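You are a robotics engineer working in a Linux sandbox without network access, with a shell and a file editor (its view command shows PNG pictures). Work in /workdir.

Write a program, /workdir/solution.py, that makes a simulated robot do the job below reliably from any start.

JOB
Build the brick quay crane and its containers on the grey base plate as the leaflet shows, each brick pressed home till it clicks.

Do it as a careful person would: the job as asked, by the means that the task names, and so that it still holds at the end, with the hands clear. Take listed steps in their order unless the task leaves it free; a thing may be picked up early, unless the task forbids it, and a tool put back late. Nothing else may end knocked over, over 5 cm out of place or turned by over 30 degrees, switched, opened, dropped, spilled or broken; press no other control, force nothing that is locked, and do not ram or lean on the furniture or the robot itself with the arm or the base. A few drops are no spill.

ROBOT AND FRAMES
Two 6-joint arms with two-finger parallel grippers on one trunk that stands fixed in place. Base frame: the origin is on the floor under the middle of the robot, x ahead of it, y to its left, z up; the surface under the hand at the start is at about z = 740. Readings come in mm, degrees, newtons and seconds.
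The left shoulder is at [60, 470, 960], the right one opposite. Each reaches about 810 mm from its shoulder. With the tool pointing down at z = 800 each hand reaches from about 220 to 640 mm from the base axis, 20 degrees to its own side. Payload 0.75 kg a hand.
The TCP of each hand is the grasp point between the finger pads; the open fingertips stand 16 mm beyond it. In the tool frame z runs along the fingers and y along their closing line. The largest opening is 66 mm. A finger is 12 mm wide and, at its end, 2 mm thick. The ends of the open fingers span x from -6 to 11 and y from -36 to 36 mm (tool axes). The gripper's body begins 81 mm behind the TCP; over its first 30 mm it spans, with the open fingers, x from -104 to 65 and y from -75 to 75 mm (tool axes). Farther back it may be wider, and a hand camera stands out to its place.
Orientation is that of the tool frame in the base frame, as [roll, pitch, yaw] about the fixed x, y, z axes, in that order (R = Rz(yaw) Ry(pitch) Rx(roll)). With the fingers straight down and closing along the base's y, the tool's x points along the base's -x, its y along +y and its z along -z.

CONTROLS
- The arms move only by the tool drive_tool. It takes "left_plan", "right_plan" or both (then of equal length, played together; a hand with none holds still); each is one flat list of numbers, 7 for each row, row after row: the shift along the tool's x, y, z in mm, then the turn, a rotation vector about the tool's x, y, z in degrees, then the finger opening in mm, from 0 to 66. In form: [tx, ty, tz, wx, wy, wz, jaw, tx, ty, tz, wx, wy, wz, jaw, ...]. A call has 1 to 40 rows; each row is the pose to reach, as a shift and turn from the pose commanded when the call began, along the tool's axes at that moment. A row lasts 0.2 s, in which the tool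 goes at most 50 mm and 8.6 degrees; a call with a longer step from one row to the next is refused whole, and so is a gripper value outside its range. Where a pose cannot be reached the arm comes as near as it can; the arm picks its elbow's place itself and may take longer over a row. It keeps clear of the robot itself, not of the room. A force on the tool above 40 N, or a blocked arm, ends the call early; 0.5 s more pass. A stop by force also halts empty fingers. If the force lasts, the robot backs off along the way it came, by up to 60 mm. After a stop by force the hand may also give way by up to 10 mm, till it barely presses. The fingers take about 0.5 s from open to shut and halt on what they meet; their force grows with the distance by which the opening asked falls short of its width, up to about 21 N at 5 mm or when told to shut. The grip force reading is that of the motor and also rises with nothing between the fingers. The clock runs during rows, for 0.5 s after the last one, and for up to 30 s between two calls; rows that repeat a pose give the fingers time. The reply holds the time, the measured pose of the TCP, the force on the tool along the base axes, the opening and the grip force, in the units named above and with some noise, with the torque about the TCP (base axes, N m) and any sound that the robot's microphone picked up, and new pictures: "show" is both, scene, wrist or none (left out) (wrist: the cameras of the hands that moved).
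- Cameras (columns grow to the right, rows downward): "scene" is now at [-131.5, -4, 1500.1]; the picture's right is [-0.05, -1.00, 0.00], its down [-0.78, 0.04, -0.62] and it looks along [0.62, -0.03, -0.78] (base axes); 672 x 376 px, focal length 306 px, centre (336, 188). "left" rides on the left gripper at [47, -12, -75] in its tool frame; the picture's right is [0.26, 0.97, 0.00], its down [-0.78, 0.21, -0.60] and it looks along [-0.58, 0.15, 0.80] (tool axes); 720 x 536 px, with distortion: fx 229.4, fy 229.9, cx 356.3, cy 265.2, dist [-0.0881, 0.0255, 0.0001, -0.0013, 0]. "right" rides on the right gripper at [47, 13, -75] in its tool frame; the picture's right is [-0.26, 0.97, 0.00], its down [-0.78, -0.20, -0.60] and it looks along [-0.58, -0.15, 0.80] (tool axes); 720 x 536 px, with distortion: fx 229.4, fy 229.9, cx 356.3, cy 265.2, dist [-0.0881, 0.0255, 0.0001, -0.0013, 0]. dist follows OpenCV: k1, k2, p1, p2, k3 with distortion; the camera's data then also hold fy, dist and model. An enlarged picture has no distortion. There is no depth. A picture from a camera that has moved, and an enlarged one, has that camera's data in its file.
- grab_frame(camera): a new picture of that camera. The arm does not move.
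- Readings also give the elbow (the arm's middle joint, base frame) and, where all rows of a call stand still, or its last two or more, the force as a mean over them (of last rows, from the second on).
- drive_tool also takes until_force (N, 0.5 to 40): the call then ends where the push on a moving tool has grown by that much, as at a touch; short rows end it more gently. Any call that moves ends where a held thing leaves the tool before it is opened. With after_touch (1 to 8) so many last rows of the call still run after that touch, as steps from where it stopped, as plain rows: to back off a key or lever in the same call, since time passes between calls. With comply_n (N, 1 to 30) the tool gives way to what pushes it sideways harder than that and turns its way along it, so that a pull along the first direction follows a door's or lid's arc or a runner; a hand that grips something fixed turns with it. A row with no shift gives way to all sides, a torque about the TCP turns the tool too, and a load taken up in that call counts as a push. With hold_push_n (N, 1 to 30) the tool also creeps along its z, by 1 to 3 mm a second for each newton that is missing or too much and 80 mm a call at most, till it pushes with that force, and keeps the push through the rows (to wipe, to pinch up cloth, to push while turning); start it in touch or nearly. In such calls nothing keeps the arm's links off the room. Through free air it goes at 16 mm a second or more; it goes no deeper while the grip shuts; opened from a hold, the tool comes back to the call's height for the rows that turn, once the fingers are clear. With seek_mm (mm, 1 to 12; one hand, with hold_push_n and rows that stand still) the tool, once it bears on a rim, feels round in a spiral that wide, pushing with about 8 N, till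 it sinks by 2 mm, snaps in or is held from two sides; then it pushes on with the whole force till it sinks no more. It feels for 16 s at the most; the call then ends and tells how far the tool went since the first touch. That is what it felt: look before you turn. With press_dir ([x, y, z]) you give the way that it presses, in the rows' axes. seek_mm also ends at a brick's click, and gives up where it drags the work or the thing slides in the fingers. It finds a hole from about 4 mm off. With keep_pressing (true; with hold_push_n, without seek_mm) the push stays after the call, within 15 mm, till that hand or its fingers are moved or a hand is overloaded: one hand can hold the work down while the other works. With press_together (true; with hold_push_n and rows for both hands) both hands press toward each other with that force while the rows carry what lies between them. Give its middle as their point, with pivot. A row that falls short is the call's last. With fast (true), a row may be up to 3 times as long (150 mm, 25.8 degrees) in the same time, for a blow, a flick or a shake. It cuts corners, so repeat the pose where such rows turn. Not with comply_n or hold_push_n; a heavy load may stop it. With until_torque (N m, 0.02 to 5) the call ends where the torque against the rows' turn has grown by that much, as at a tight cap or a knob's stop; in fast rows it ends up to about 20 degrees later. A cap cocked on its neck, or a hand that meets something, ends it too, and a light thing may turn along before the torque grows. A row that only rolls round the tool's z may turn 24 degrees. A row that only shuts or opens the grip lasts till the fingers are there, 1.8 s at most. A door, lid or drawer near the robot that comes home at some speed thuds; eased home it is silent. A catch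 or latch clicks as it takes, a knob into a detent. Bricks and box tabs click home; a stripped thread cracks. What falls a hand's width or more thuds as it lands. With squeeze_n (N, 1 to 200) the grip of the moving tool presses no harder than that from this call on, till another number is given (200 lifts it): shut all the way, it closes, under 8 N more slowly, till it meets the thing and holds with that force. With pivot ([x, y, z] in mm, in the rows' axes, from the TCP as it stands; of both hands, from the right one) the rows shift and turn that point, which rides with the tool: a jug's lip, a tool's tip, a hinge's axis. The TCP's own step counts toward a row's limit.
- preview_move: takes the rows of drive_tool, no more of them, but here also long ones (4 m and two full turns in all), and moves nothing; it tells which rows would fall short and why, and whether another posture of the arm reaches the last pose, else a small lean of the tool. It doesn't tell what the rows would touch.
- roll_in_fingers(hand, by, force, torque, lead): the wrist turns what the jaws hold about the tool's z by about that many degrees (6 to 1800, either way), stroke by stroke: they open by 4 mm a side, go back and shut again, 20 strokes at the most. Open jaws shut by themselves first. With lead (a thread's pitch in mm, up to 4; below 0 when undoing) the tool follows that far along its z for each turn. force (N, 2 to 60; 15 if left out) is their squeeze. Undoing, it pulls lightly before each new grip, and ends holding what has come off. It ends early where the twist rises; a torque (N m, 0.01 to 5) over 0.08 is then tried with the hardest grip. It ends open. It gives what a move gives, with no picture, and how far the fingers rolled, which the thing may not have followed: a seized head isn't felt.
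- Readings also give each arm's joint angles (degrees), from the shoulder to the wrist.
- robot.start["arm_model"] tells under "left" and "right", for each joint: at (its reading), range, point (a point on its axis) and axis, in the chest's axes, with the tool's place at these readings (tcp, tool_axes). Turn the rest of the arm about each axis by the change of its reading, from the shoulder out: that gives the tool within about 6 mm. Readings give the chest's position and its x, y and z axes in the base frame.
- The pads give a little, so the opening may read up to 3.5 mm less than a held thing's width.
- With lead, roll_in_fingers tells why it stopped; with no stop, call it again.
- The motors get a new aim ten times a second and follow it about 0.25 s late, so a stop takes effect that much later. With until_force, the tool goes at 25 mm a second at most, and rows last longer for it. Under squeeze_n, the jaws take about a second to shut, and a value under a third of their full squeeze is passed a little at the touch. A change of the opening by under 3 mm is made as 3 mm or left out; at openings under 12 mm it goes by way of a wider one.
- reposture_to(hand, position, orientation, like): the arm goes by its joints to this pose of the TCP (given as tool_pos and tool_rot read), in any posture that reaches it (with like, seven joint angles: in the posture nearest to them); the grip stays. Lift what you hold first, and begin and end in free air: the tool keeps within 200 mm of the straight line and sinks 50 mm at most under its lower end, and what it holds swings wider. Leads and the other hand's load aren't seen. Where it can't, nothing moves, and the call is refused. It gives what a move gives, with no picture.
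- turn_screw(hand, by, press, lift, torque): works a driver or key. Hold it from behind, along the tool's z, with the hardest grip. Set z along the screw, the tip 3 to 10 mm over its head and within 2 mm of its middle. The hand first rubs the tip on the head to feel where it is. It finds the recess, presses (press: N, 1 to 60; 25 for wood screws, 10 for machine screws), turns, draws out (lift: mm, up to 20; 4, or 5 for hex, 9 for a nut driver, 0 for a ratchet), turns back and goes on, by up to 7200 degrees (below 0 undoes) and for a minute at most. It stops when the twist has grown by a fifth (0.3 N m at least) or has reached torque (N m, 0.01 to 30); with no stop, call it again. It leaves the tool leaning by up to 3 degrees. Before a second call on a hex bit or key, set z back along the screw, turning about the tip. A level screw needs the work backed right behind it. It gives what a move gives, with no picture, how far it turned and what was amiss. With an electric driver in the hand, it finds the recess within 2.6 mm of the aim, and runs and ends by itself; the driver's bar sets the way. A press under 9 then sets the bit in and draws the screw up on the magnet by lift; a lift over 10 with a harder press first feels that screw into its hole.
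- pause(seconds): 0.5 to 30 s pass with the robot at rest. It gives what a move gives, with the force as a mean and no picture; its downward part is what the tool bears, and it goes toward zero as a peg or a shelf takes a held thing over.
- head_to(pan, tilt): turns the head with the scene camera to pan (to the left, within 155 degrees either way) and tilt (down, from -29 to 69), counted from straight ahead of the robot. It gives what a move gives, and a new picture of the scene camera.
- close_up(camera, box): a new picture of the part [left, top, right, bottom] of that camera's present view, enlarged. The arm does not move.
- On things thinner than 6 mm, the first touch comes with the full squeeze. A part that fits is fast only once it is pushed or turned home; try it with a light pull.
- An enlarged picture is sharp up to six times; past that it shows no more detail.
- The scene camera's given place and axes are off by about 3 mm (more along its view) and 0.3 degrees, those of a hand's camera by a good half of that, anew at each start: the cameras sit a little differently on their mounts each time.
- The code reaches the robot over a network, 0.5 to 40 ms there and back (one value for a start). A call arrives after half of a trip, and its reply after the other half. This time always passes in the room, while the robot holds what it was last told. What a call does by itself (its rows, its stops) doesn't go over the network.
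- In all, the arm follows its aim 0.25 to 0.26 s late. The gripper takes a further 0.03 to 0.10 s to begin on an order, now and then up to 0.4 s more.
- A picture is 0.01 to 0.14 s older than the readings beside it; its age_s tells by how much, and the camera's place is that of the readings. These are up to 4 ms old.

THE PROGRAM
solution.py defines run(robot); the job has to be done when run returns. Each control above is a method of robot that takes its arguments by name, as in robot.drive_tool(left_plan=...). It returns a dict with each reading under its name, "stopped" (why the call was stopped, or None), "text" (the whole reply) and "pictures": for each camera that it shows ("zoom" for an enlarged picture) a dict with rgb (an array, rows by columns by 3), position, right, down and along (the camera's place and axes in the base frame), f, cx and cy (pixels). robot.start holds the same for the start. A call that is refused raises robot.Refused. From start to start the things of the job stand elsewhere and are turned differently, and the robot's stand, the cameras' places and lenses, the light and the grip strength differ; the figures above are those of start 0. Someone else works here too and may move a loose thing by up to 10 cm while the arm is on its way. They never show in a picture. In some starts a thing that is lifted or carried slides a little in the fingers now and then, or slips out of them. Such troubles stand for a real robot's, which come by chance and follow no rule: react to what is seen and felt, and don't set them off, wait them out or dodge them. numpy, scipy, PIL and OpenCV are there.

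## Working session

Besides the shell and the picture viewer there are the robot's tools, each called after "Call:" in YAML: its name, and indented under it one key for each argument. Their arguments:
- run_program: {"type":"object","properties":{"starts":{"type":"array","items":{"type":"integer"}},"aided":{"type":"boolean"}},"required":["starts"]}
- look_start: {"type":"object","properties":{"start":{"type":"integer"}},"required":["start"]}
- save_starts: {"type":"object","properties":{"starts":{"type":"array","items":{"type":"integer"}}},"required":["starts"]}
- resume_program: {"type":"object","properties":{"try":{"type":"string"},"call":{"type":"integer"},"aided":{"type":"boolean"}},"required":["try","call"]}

Start 0 reads:
t: 0.0
left_tool_pos: [324.0, 264.9, 1054.5]
left_tool_rot: [179.4, -0.5, 179.9]
left_wrist_force: [-0.3, 0.1, -0.6]
left_wrist_torque: [-0.03, 0.02, -0.01]
left_finger_gap: 66.0
left_gripper_force: 0.1
left_joint angles: [37.9, -4.2, 0.0, 96.0, -0.1, 89.0, 37.8]
left_elbow: [89.0, 447.1, 1263.9]
right_tool_pos: [348.9, -48.9, 1004.5]
right_tool_rot: [-179.2, -0.6, -179.8]
right_wrist_force: [-0.2, 0.4, 0.5]
right_wrist_torque: [-0.02, -0.01, 0.01]
right_finger_gap: 66.0
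right_gripper_force: 0.1
right_joint angles: [55.5, 33.6, 0.0, 51.2, 0.0, 96.3, 55.3]
right_elbow: [181.9, -292.0, 1177.2]
chest position: [-0.0, 0.2, 960.2]
chest axes: [[1.0, 0.0, 0.0], [0.0, 1.0, 0.0], [0.0, 0.0, 1.0]]
head pan, tilt: [-3.1, 51.5]
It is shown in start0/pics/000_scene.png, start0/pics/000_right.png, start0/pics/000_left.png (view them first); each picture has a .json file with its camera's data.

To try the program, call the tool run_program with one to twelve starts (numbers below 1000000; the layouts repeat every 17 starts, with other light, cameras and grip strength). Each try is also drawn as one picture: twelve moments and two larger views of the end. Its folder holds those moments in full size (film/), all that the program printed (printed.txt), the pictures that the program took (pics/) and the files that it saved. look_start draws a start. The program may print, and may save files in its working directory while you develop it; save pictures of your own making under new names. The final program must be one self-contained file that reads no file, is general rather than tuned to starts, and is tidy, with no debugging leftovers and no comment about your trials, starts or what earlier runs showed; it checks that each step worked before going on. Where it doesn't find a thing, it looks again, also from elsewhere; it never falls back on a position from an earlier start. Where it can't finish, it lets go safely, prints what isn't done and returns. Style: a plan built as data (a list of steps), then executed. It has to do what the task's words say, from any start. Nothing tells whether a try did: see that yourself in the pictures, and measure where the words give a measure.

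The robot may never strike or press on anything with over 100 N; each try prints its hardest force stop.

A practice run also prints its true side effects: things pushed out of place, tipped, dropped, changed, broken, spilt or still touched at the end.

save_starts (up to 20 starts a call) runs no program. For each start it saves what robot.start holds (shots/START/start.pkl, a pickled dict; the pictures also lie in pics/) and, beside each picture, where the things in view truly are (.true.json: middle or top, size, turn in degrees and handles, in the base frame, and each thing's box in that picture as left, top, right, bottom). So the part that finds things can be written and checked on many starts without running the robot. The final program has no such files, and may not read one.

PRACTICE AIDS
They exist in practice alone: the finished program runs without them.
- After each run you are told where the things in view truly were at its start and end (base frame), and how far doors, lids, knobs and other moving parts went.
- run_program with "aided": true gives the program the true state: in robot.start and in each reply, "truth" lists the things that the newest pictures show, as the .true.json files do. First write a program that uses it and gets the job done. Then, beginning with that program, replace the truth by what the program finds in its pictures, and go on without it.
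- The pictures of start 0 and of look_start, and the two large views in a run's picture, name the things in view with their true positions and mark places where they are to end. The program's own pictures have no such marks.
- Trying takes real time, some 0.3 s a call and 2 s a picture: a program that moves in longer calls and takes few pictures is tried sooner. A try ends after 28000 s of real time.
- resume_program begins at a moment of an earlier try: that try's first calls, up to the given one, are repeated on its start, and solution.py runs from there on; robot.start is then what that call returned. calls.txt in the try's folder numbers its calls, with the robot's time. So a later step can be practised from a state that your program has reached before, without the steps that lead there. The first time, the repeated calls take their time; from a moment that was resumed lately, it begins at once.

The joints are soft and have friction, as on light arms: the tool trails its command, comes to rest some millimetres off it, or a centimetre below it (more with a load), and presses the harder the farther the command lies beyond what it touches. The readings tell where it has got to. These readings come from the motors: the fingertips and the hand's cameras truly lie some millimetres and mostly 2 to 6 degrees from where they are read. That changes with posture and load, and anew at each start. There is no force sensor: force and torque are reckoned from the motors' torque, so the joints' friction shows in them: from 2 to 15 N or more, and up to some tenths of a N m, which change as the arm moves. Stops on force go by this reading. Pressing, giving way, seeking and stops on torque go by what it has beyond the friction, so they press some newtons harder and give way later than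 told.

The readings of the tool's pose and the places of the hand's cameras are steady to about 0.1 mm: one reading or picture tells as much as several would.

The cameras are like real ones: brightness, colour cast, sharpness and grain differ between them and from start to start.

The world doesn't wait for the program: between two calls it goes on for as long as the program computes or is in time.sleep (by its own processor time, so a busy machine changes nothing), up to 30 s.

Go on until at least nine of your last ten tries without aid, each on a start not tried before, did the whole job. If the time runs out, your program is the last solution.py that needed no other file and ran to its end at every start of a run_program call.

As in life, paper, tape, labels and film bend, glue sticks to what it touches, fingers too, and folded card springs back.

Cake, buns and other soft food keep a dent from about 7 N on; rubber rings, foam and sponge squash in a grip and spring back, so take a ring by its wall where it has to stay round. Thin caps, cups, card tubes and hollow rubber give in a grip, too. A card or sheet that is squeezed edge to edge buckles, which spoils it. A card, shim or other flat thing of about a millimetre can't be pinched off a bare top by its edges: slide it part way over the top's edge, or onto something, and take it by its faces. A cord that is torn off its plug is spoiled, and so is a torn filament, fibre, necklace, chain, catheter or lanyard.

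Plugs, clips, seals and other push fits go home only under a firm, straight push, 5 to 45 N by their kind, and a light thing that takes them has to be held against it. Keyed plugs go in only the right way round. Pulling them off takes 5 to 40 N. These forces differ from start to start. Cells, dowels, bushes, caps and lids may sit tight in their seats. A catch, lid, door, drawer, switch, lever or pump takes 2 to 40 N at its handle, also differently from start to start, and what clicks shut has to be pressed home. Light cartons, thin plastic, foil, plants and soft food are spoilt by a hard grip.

```bash
cd /workdir; ls -laR . | head -50; cat start0/pics/*.json; nproc; free -g; python3 -c "import numpy, scipy, cv2, PIL; print(numpy.__version__, scipy.__version__, cv2.__version__, PIL.__version__)"; pip list 2>/dev/null
```

```text
.:
total 16
drwxr-xr-x  4 agent agent 4096 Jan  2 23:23 .
drwxr-xr-x 22 root  root  4096 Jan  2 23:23 ..
drwxr-xr-x  2 agent agent 4096 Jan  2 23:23 pics
drwxr-xr-x  3 agent agent 4096 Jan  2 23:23 start0

./pics:
total 8
drwxr-xr-x 2 agent agent 4096 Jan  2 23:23 .
drwxr-xr-x 4 agent agent 4096 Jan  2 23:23 ..

./start0:
total 12
drwxr-xr-x 3 agent agent 4096 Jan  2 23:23 .
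drwxr-xr-x 4 agent agent 4096 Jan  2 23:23 ..
drwxr-xr-x 2 agent agent 4096 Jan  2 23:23 pics

./start0/pics:
total 1384
drwxr-xr-x 2 agent agent   4096 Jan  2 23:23 .
drwxr-xr-x 3 agent agent   4096 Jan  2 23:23 ..
-rw-r--r-- 1 agent agent    273 Jan  1  1970 000_left.json
-rw-r--r-- 1 agent agent 508969 Jan  1  1970 000_left.png
-rw-r--r-- 1 agent agent    276 Jan  1  1970 000_right.json
-rw-r--r-- 1 agent agent 507529 Jan  1  1970 000_right.png
-rw-r--r-- 1 agent agent    197 Jan  1  1970 000_scene.json
-rw-r--r-- 1 agent agent 376031 Jan  1  1970 000_scene.png
{"position": [277.8, 251.2, 1129.7], "right": [-0.2544, 0.967, 0.0119], "down": [0.7814, 0.1982, 0.5917], "along": [0.5699, 0.1599, -0.806], "f": 229.4, "cx": 356.3, "cy": 265.2, "fy": 229.9, "dist": [-0.0881, 0.0255, 0.0001, -0.0013, 0], "model": "radial", "age_s": 0.078}{"position": [303.0, -36.2, 1081.0], "right": [0.2523, 0.9675, -0.017], "down": [0.7823, -0.1935, 0.5921], "along": [0.5696, -0.1627, -0.8057], "f": 229.4, "cx": 356.3, "cy": 265.2, "fy": 229.9, "dist": [-0.0881, 0.0255, 0.0001, -0.0013, 0], "model": "radial", "age_s": 0.074}{"position": [-131.5, -4.0, 1500.1], "right": [-0.0534, -0.9986, 0.0], "down": [-0.7813, 0.0418, -0.6227], "along": [0.6218, -0.0332, -0.7825], "f": 305.9, "cx": 336.0, "cy": 188.0, "age_s": 0.083}2
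               total        used        free      shared  buff/cache   available
Mem:               3           0           3           0           0           3
Swap:              0           0           0
2.3.5 1.16.1 4.12.0 12.3.0
```

View /workdir/start0/pics/000_scene.png

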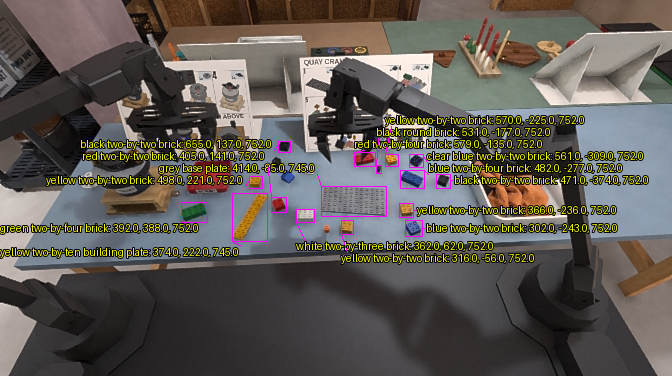

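View /workdir/start0/pics/000_right.png

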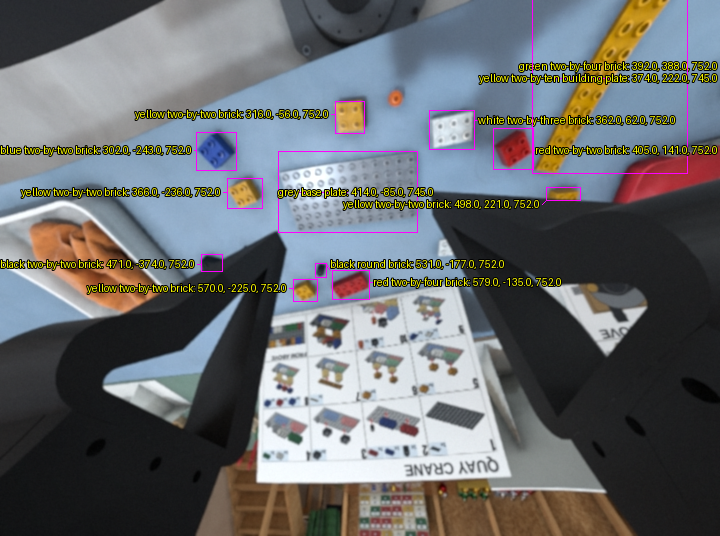

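View /workdir/start0/pics/000_left.png

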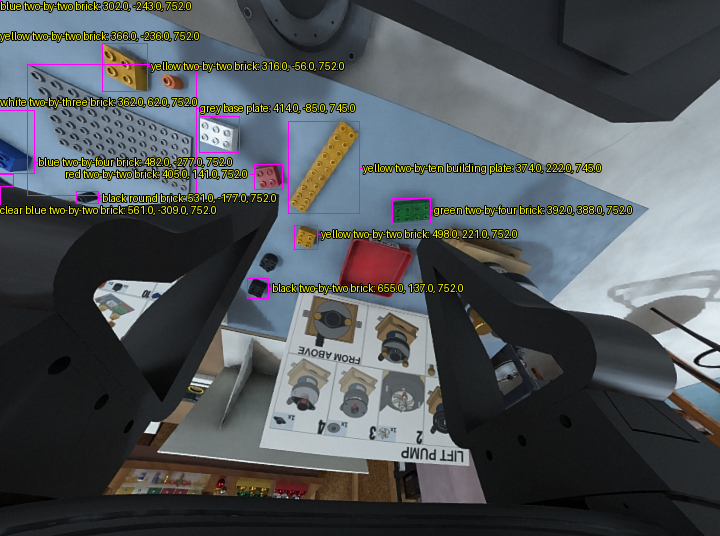

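Call:
save_starts:
  starts: [0,1,2,3,4,5,6,7,8,9,10,11,12,13,14,15,16]

```text
shots/0: start.pkl, pics/000_scene.true.json, pics/000_right.true.json, pics/000_left.true.json
shots/1: start.pkl, pics/000_scene.true.json, pics/000_right.true.json, pics/000_left.true.json
shots/2: start.pkl, pics/000_scene.true.json, pics/000_right.true.json, pics/000_left.true.json
shots/3: start.pkl, pics/000_scene.true.json, pics/000_right.true.json, pics/000_left.true.json
shots/4: start.pkl, pics/000_scene.true.json, pics/000_right.true.json, pics/000_left.true.json
shots/5: start.pkl, pics/000_scene.true.json, pics/000_right.true.json, pics/000_left.true.json
shots/6: start.pkl, pics/000_scene.true.json, pics/000_right.true.json, pics/000_left.true.json
shots/7: start.pkl, pics/000_scene.true.json, pics/000_right.true.json, pics/000_left.true.json
shots/8: start.pkl, pics/000_scene.true.json, pics/000_right.true.json, pics/000_left.true.json
shots/9: start.pkl, pics/000_scene.true.json, pics/000_right.true.json, pics/000_left.true.json
shots/10: start.pkl, pics/000_scene.true.json, pics/000_right.true.json, pics/000_left.true.json
shots/11: start.pkl, pics/000_scene.true.json, pics/000_right.true.json, pics/000_left.true.json
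shots/12: start.pkl, pics/000_scene.true.json, pics/000_right.true.json, pics/000_left.true.json
shots/13: start.pkl, pics/000_scene.true.json, pics/000_right.true.json, pics/000_left.true.json
shots/14: start.pkl, pics/000_scene.true.json, pics/000_right.true.json, pics/000_left.true.json
shots/15: start.pkl, pics/000_scene.true.json, pics/000_right.true.json, pics/000_left.true.json
shots/16: start.pkl, pics/000_scene.true.json, pics/000_right.true.json, pics/000_left.true.json
```

```bash
cd /workdir; ls shots/0/pics; cat shots/0/pics/000_scene.true.json; python3 -c "
import pickle
d=pickle.load(open('shots/0/start.pkl','rb'))
for k,v in d.items():
    if k=='pictures':
        for c,p in v.items(): print(c,{a:(b if a!='rgb' else b.shape) for a,b in p.items()})
    else: print(k,':',v)
"
```

```text
000_left.json
000_left.png
000_left.true.json
000_right.json
000_right.png
000_right.true.json
000_scene.json
000_scene.png
000_scene.true.json
{"time_s": 0.0, "things": [{"name": "grey base plate", "centre": [414.0, -85.0, 745.0], "size": [192.0, 96.0, 11.0], "yaw": 83.0, "tilt": 0, "foot_top_z": [740.0, 751.0], "box": [321, 186, 386, 216]}, {"name": "red two-by-four brick", "centre": [579.0, -135.0, 752.0], "size": [64.0, 32.0, 23.0], "yaw": -77.0, "tilt": 0, "foot_top_z": [740.0, 763.0], "box": [354, 152, 375, 166]}, {"name": "blue two-by-four brick", "centre": [482.0, -277.0, 752.0], "size": [64.0, 32.0, 23.0], "yaw": 54.0, "tilt": 0, "foot_top_z": [740.0, 763.0], "box": [400, 170, 424, 188]}, {"name": "black round brick", "centre": [531.0, -177.0, 752.0], "size": [16.0, 16.0, 23.0], "yaw": 23.0, "tilt": 0, "foot_top_z": [740.0, 763.0], "box": [376, 165, 381, 173]}, {"name": "black two-by-two brick", "centre": [655.0, 137.0, 752.0], "size": [32.0, 32.0, 23.0], "yaw":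 -104.0, "tilt": 0, "foot_top_z": [740.0, 763.0], "box": [278, 141, 290, 152]}, {"name": "black two-by-two brick", "centre": [471.0, -374.0, 752.0], "size": [32.0, 32.0, 23.0], "yaw": 148.0, "tilt": 0, "foot_top_z": [740.0, 763.0], "box": [436, 174, 450, 188]}, {"name": "green two-by-four brick", "centre": [392.0, 388.0, 752.0], "size": [64.0, 32.0, 23.0], "yaw": 113.0, "tilt": 0, "foot_top_z": [740.0, 763.0], "box": [181, 202, 207, 222]}, {"name": "white two-by-three brick", "centre": [362.0, 62.0, 752.0], "size": [48.0, 32.0, 23.0], "yaw": 87.0, "tilt": 0, "foot_top_z": [740.0, 763.0], "box": [296, 209, 314, 222]}, {"name": "yellow two-by-two brick", "centre": [498.0, 221.0, 752.0], "size": [32.0, 32.0, 23.0], "yaw": -7.0, "tilt": 0, "foot_top_z": [740.0, 763.0], "box": [249, 176, 262, 188]}, {"name": "yellow two-by-two brick", "centre": [316.0, -56.0, 752.0], "size": [32.0, 32.0, 23.0], "yaw": -11.0, "tilt": 0, "foot_top_z": [740.0, 763.0], "box": [341, 220, 353, 234]}, {"name": "yellow two-by-two brick", "centre": [570.0, -225.0, 752.0], "size": [32.0, 32.0, 23.0], "yaw": -77.0, "tilt": 0, "foot_top_z": [740.0, 763.0], "box": [385, 154, 398, 166]}, {"name": "yellow two-by-two brick", "centre": [366.0, -236.0, 752.0], "size": [32.0, 32.0, 23.0], "yaw": 3.0, "tilt": 0, "foot_top_z": [740.0, 763.0], "box": [399, 203, 413, 217]}, {"name": "yellow two-by-ten building plate", "centre": [374.0, 222.0, 745.0], "size": [160.0, 32.0, 11.0], "yaw": -21.0, "tilt": 0, "foot_top_z": [740.0, 751.0], "box": [232, 193, 267, 241]}, {"name": "blue two-by-two brick", "centre": [302.0, -243.0, 752.0], "size": [32.0, 32.0, 23.0], "yaw": 19.0, "tilt": 0, "foot_top_z": [740.0, 763.0], "box": [405, 220, 422, 236]}, {"name": "red two-by-two brick", "centre": [405.0, 141.0, 752.0], "size": [32.0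, 32.0, 23.0], "yaw": -156.0, "tilt": 0, "foot_top_z": [740.0, 763.0], "box": [271, 197, 286, 212]}, {"name": "clear blue two-by-two brick", "centre": [561.0, -309.0, 752.0], "size": [32.0, 32.0, 23.0], "yaw": -47.0, "tilt": 0, "foot_top_z": [740.0, 763.0], "box": [409, 154, 423, 167]}]}stopped : None
text : t: 0.0
left_tool_pos: [324.0, 264.9, 1054.5]
left_tool_rot: [179.4, -0.5, 179.9]
left_wrist_force: [-0.3, 0.1, -0.6]
left_wrist_torque: [-0.03, 0.02, -0.01]
left_finger_gap: 66.0
left_gripper_force: 0.1
left_joint angles: [37.9, -4.2, 0.0, 96.0, -0.1, 89.0, 37.8]
left_elbow: [89.0, 447.1, 1263.9]
right_tool_pos: [348.9, -48.9, 1004.5]
right_tool_rot: [-179.2, -0.6, -179.8]
right_wrist_force: [-0.2, 0.4, 0.5]
right_wrist_torque: [-0.02, -0.01, 0.01]
right_finger_gap: 66.0
right_gripper_force: 0.1
right_joint angles: [55.5, 33.6, 0.0, 51.2, 0.0, 96.3, 55.3]
right_elbow: [181.9, -292.0, 1177.2]
chest position: [-0.0, 0.2, 960.2]
chest axes: [[1.0, 0.0, 0.0], [0.0, 1.0, 0.0], [0.0, 0.0, 1.0]]
head pan, tilt: [-3.1, 51.5]
t : 0.0
left_tool_pos : [324.0, 264.9, 1054.5]
left_tool_rot : [179.4, -0.5, 179.9]
left_wrist_force : [-0.3, 0.1, -0.6]
left_wrist_torque : [-0.03, 0.02, -0.01]
left_finger_gap : 66.0
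left_gripper_force : 0.1
left_joint angles : [37.9, -4.2, 0.0, 96.0, -0.1, 89.0, 37.8]
left_elbow : [89.0, 447.1, 1263.9]
right_tool_pos : [348.9, -48.9, 1004.5]
right_tool_rot : [-179.2, -0.6, -179.8]
right_wrist_force : [-0.2, 0.4, 0.5]
right_wrist_torque : [-0.02, -0.01, 0.01]
right_finger_gap : 66.0
right_gripper_force : 0.1
right_joint angles : [55.5, 33.6, 0.0, 51.2, 0.0, 96.3, 55.3]
right_elbow : [181.9, -292.0, 1177.2]
chest position : [-0.0, 0.2, 960.2]
chest axes : [[1.0, 0.0, 0.0], [0.0, 1.0, 0.0], [0.0, 0.0, 1.0]]
head pan, tilt : [-3.1, 51.5]
scene {'position': array([-131.5,   -4. , 1500.1]), 'right': array([-0.0534, -0.9986,  0.    ]), 'down': array([-0.7813,  0.0418, -0.6227]), 'along': array([ 0.6218, -0.0332, -0.7825]), 'f': 305.9, 'cx': 336.0, 'cy': 188.0, 'age_s': 0.083, 'rgb': (376, 672, 3)}
right {'position': array([ 303. ,  -36.2, 1081. ]), 'right': array([ 0.2523,  0.9675, -0.017 ]), 'down': array([ 0.7823, -0.1935,  0.5921]), 'along': array([ 0.5696, -0.1627, -0.8057]), 'f': 229.4, 'cx': 356.3, 'cy': 265.2, 'fy': 229.9, 'dist': array([-0.0881,  0.0255,  0.0001, -0.0013,  0.    ]), 'model': 'radial', 'age_s': 0.074, 'rgb': (536, 720, 3)}
left {'position': array([ 277.8,  251.2, 1129.7]), 'right': array([-0.2544,  0.967 ,  0.0119]), 'down': array([0.7814, 0.1982, 0.5917]), 'along': array([ 0.5699,  0.1599, -0.806 ]), 'f': 229.4, 'cx': 356.3, 'cy': 265.2, 'fy': 229.9, 'dist': array([-0.0881,  0.0255,  0.0001, -0.0013,  0.    ]), 'model': 'radial', 'age_s': 0.078, 'rgb': (536, 720, 3)}
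arm_model : {'left': {'at': [37.94, -4.23, 0.01, 96.02, -0.1, 89.02, 37.82], 'range': [[-175.0, 175.0], [-104.0, 70.0], [0.0, 0.0], [2.0, 178.0], [-175.0, 175.0], [-105.0, 126.0], [-175.0, 175.0]], 'point': [[60.0, 470.0, -48.0], [60.0, 470.0, 0.0], [60.0, 470.0, 0.0], [89.4, 447.1, 303.6], [247.0, 324.2, 297.3], [325.9, 262.7, 294.2], [324.8, 263.8, 189.5]], 'axis': [[0.0, 0.0, -1.0], [0.6148, 0.7887, 0.0], [0.0, 0.0, 0.0], [0.6148, 0.7887, 0.0], [-0.7883, 0.6145, 0.0312], [0.6148, 0.7887, 0.0018], [0.01, -0.0101, 0.9999]], 'slides': [False, False, False, False, False, False, False], 'tcp': [323.9, 264.8, 94.5], 'tool_axes': [[-1.0, 0.0012, 0.0092], [0.0013, 0.9999, 0.0101], [-0.0092, 0.0101, -0.9999]]}, 'right': {'at': [55.55, 33.58, 0.0, 51.21, 0.05, 96.25, 55.27], 'range': [[-175.0, 175.0], [-104.0, 70.0], [0.0, 0.0], [2.0, 178.0], [-175.0, 175.0], [-105.0, 126.0], [-175.0, 175.0]], 'point': [[60.0, -470.0, -48.1], [60.0, -470.0, 0.0], [60.0, -470.0, 0.0], [181.9, -292.3, 217.0], [294.6, -128.0, 235.2], [351.0, -45.9, 244.2], [349.8, -47.5, 139.5]], 'axis': [[0.0, 0.0, 1.0], [-0.8246, 0.5658, 0.0], [0.0, 0.0, 0.0], [-0.8246, 0.5658, 0.0], [0.5634, 0.8212, 0.0908], [-0.8246, 0.5657, 0.0008], [-0.011, -0.0146, -0.9998]], 'slides': [False, False, False, False, False, False, False], 'tcp': [348.9, -48.8, 44.5], 'tool_axes': [[-0.9999, -0.0041, 0.0102], [-0.0043, 0.9999, -0.0146], [-0.0102, -0.0146, -0.9998]]}}
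```

```bash
cd /workdir; python3 -c "
import cv2, numpy as np
for part,rng in enumerate([range(0,6),range(6,12),range(12,17)]):
    ims=[cv2.resize(cv2.imread(f'shots/{i}/pics/000_scene.png'),None,fx=1.4,fy=1.4,interpolation=cv2.INTER_CUBIC) for i in rng]
    while len(ims)<6: ims.append(ims[0]*0)
    cv2.imwrite(f'/tmp/m{part}.png',np.vstack([np.hstack(ims[i:i+2]) for i in (0,2,4)]))
"
```

```text
(no output)
```

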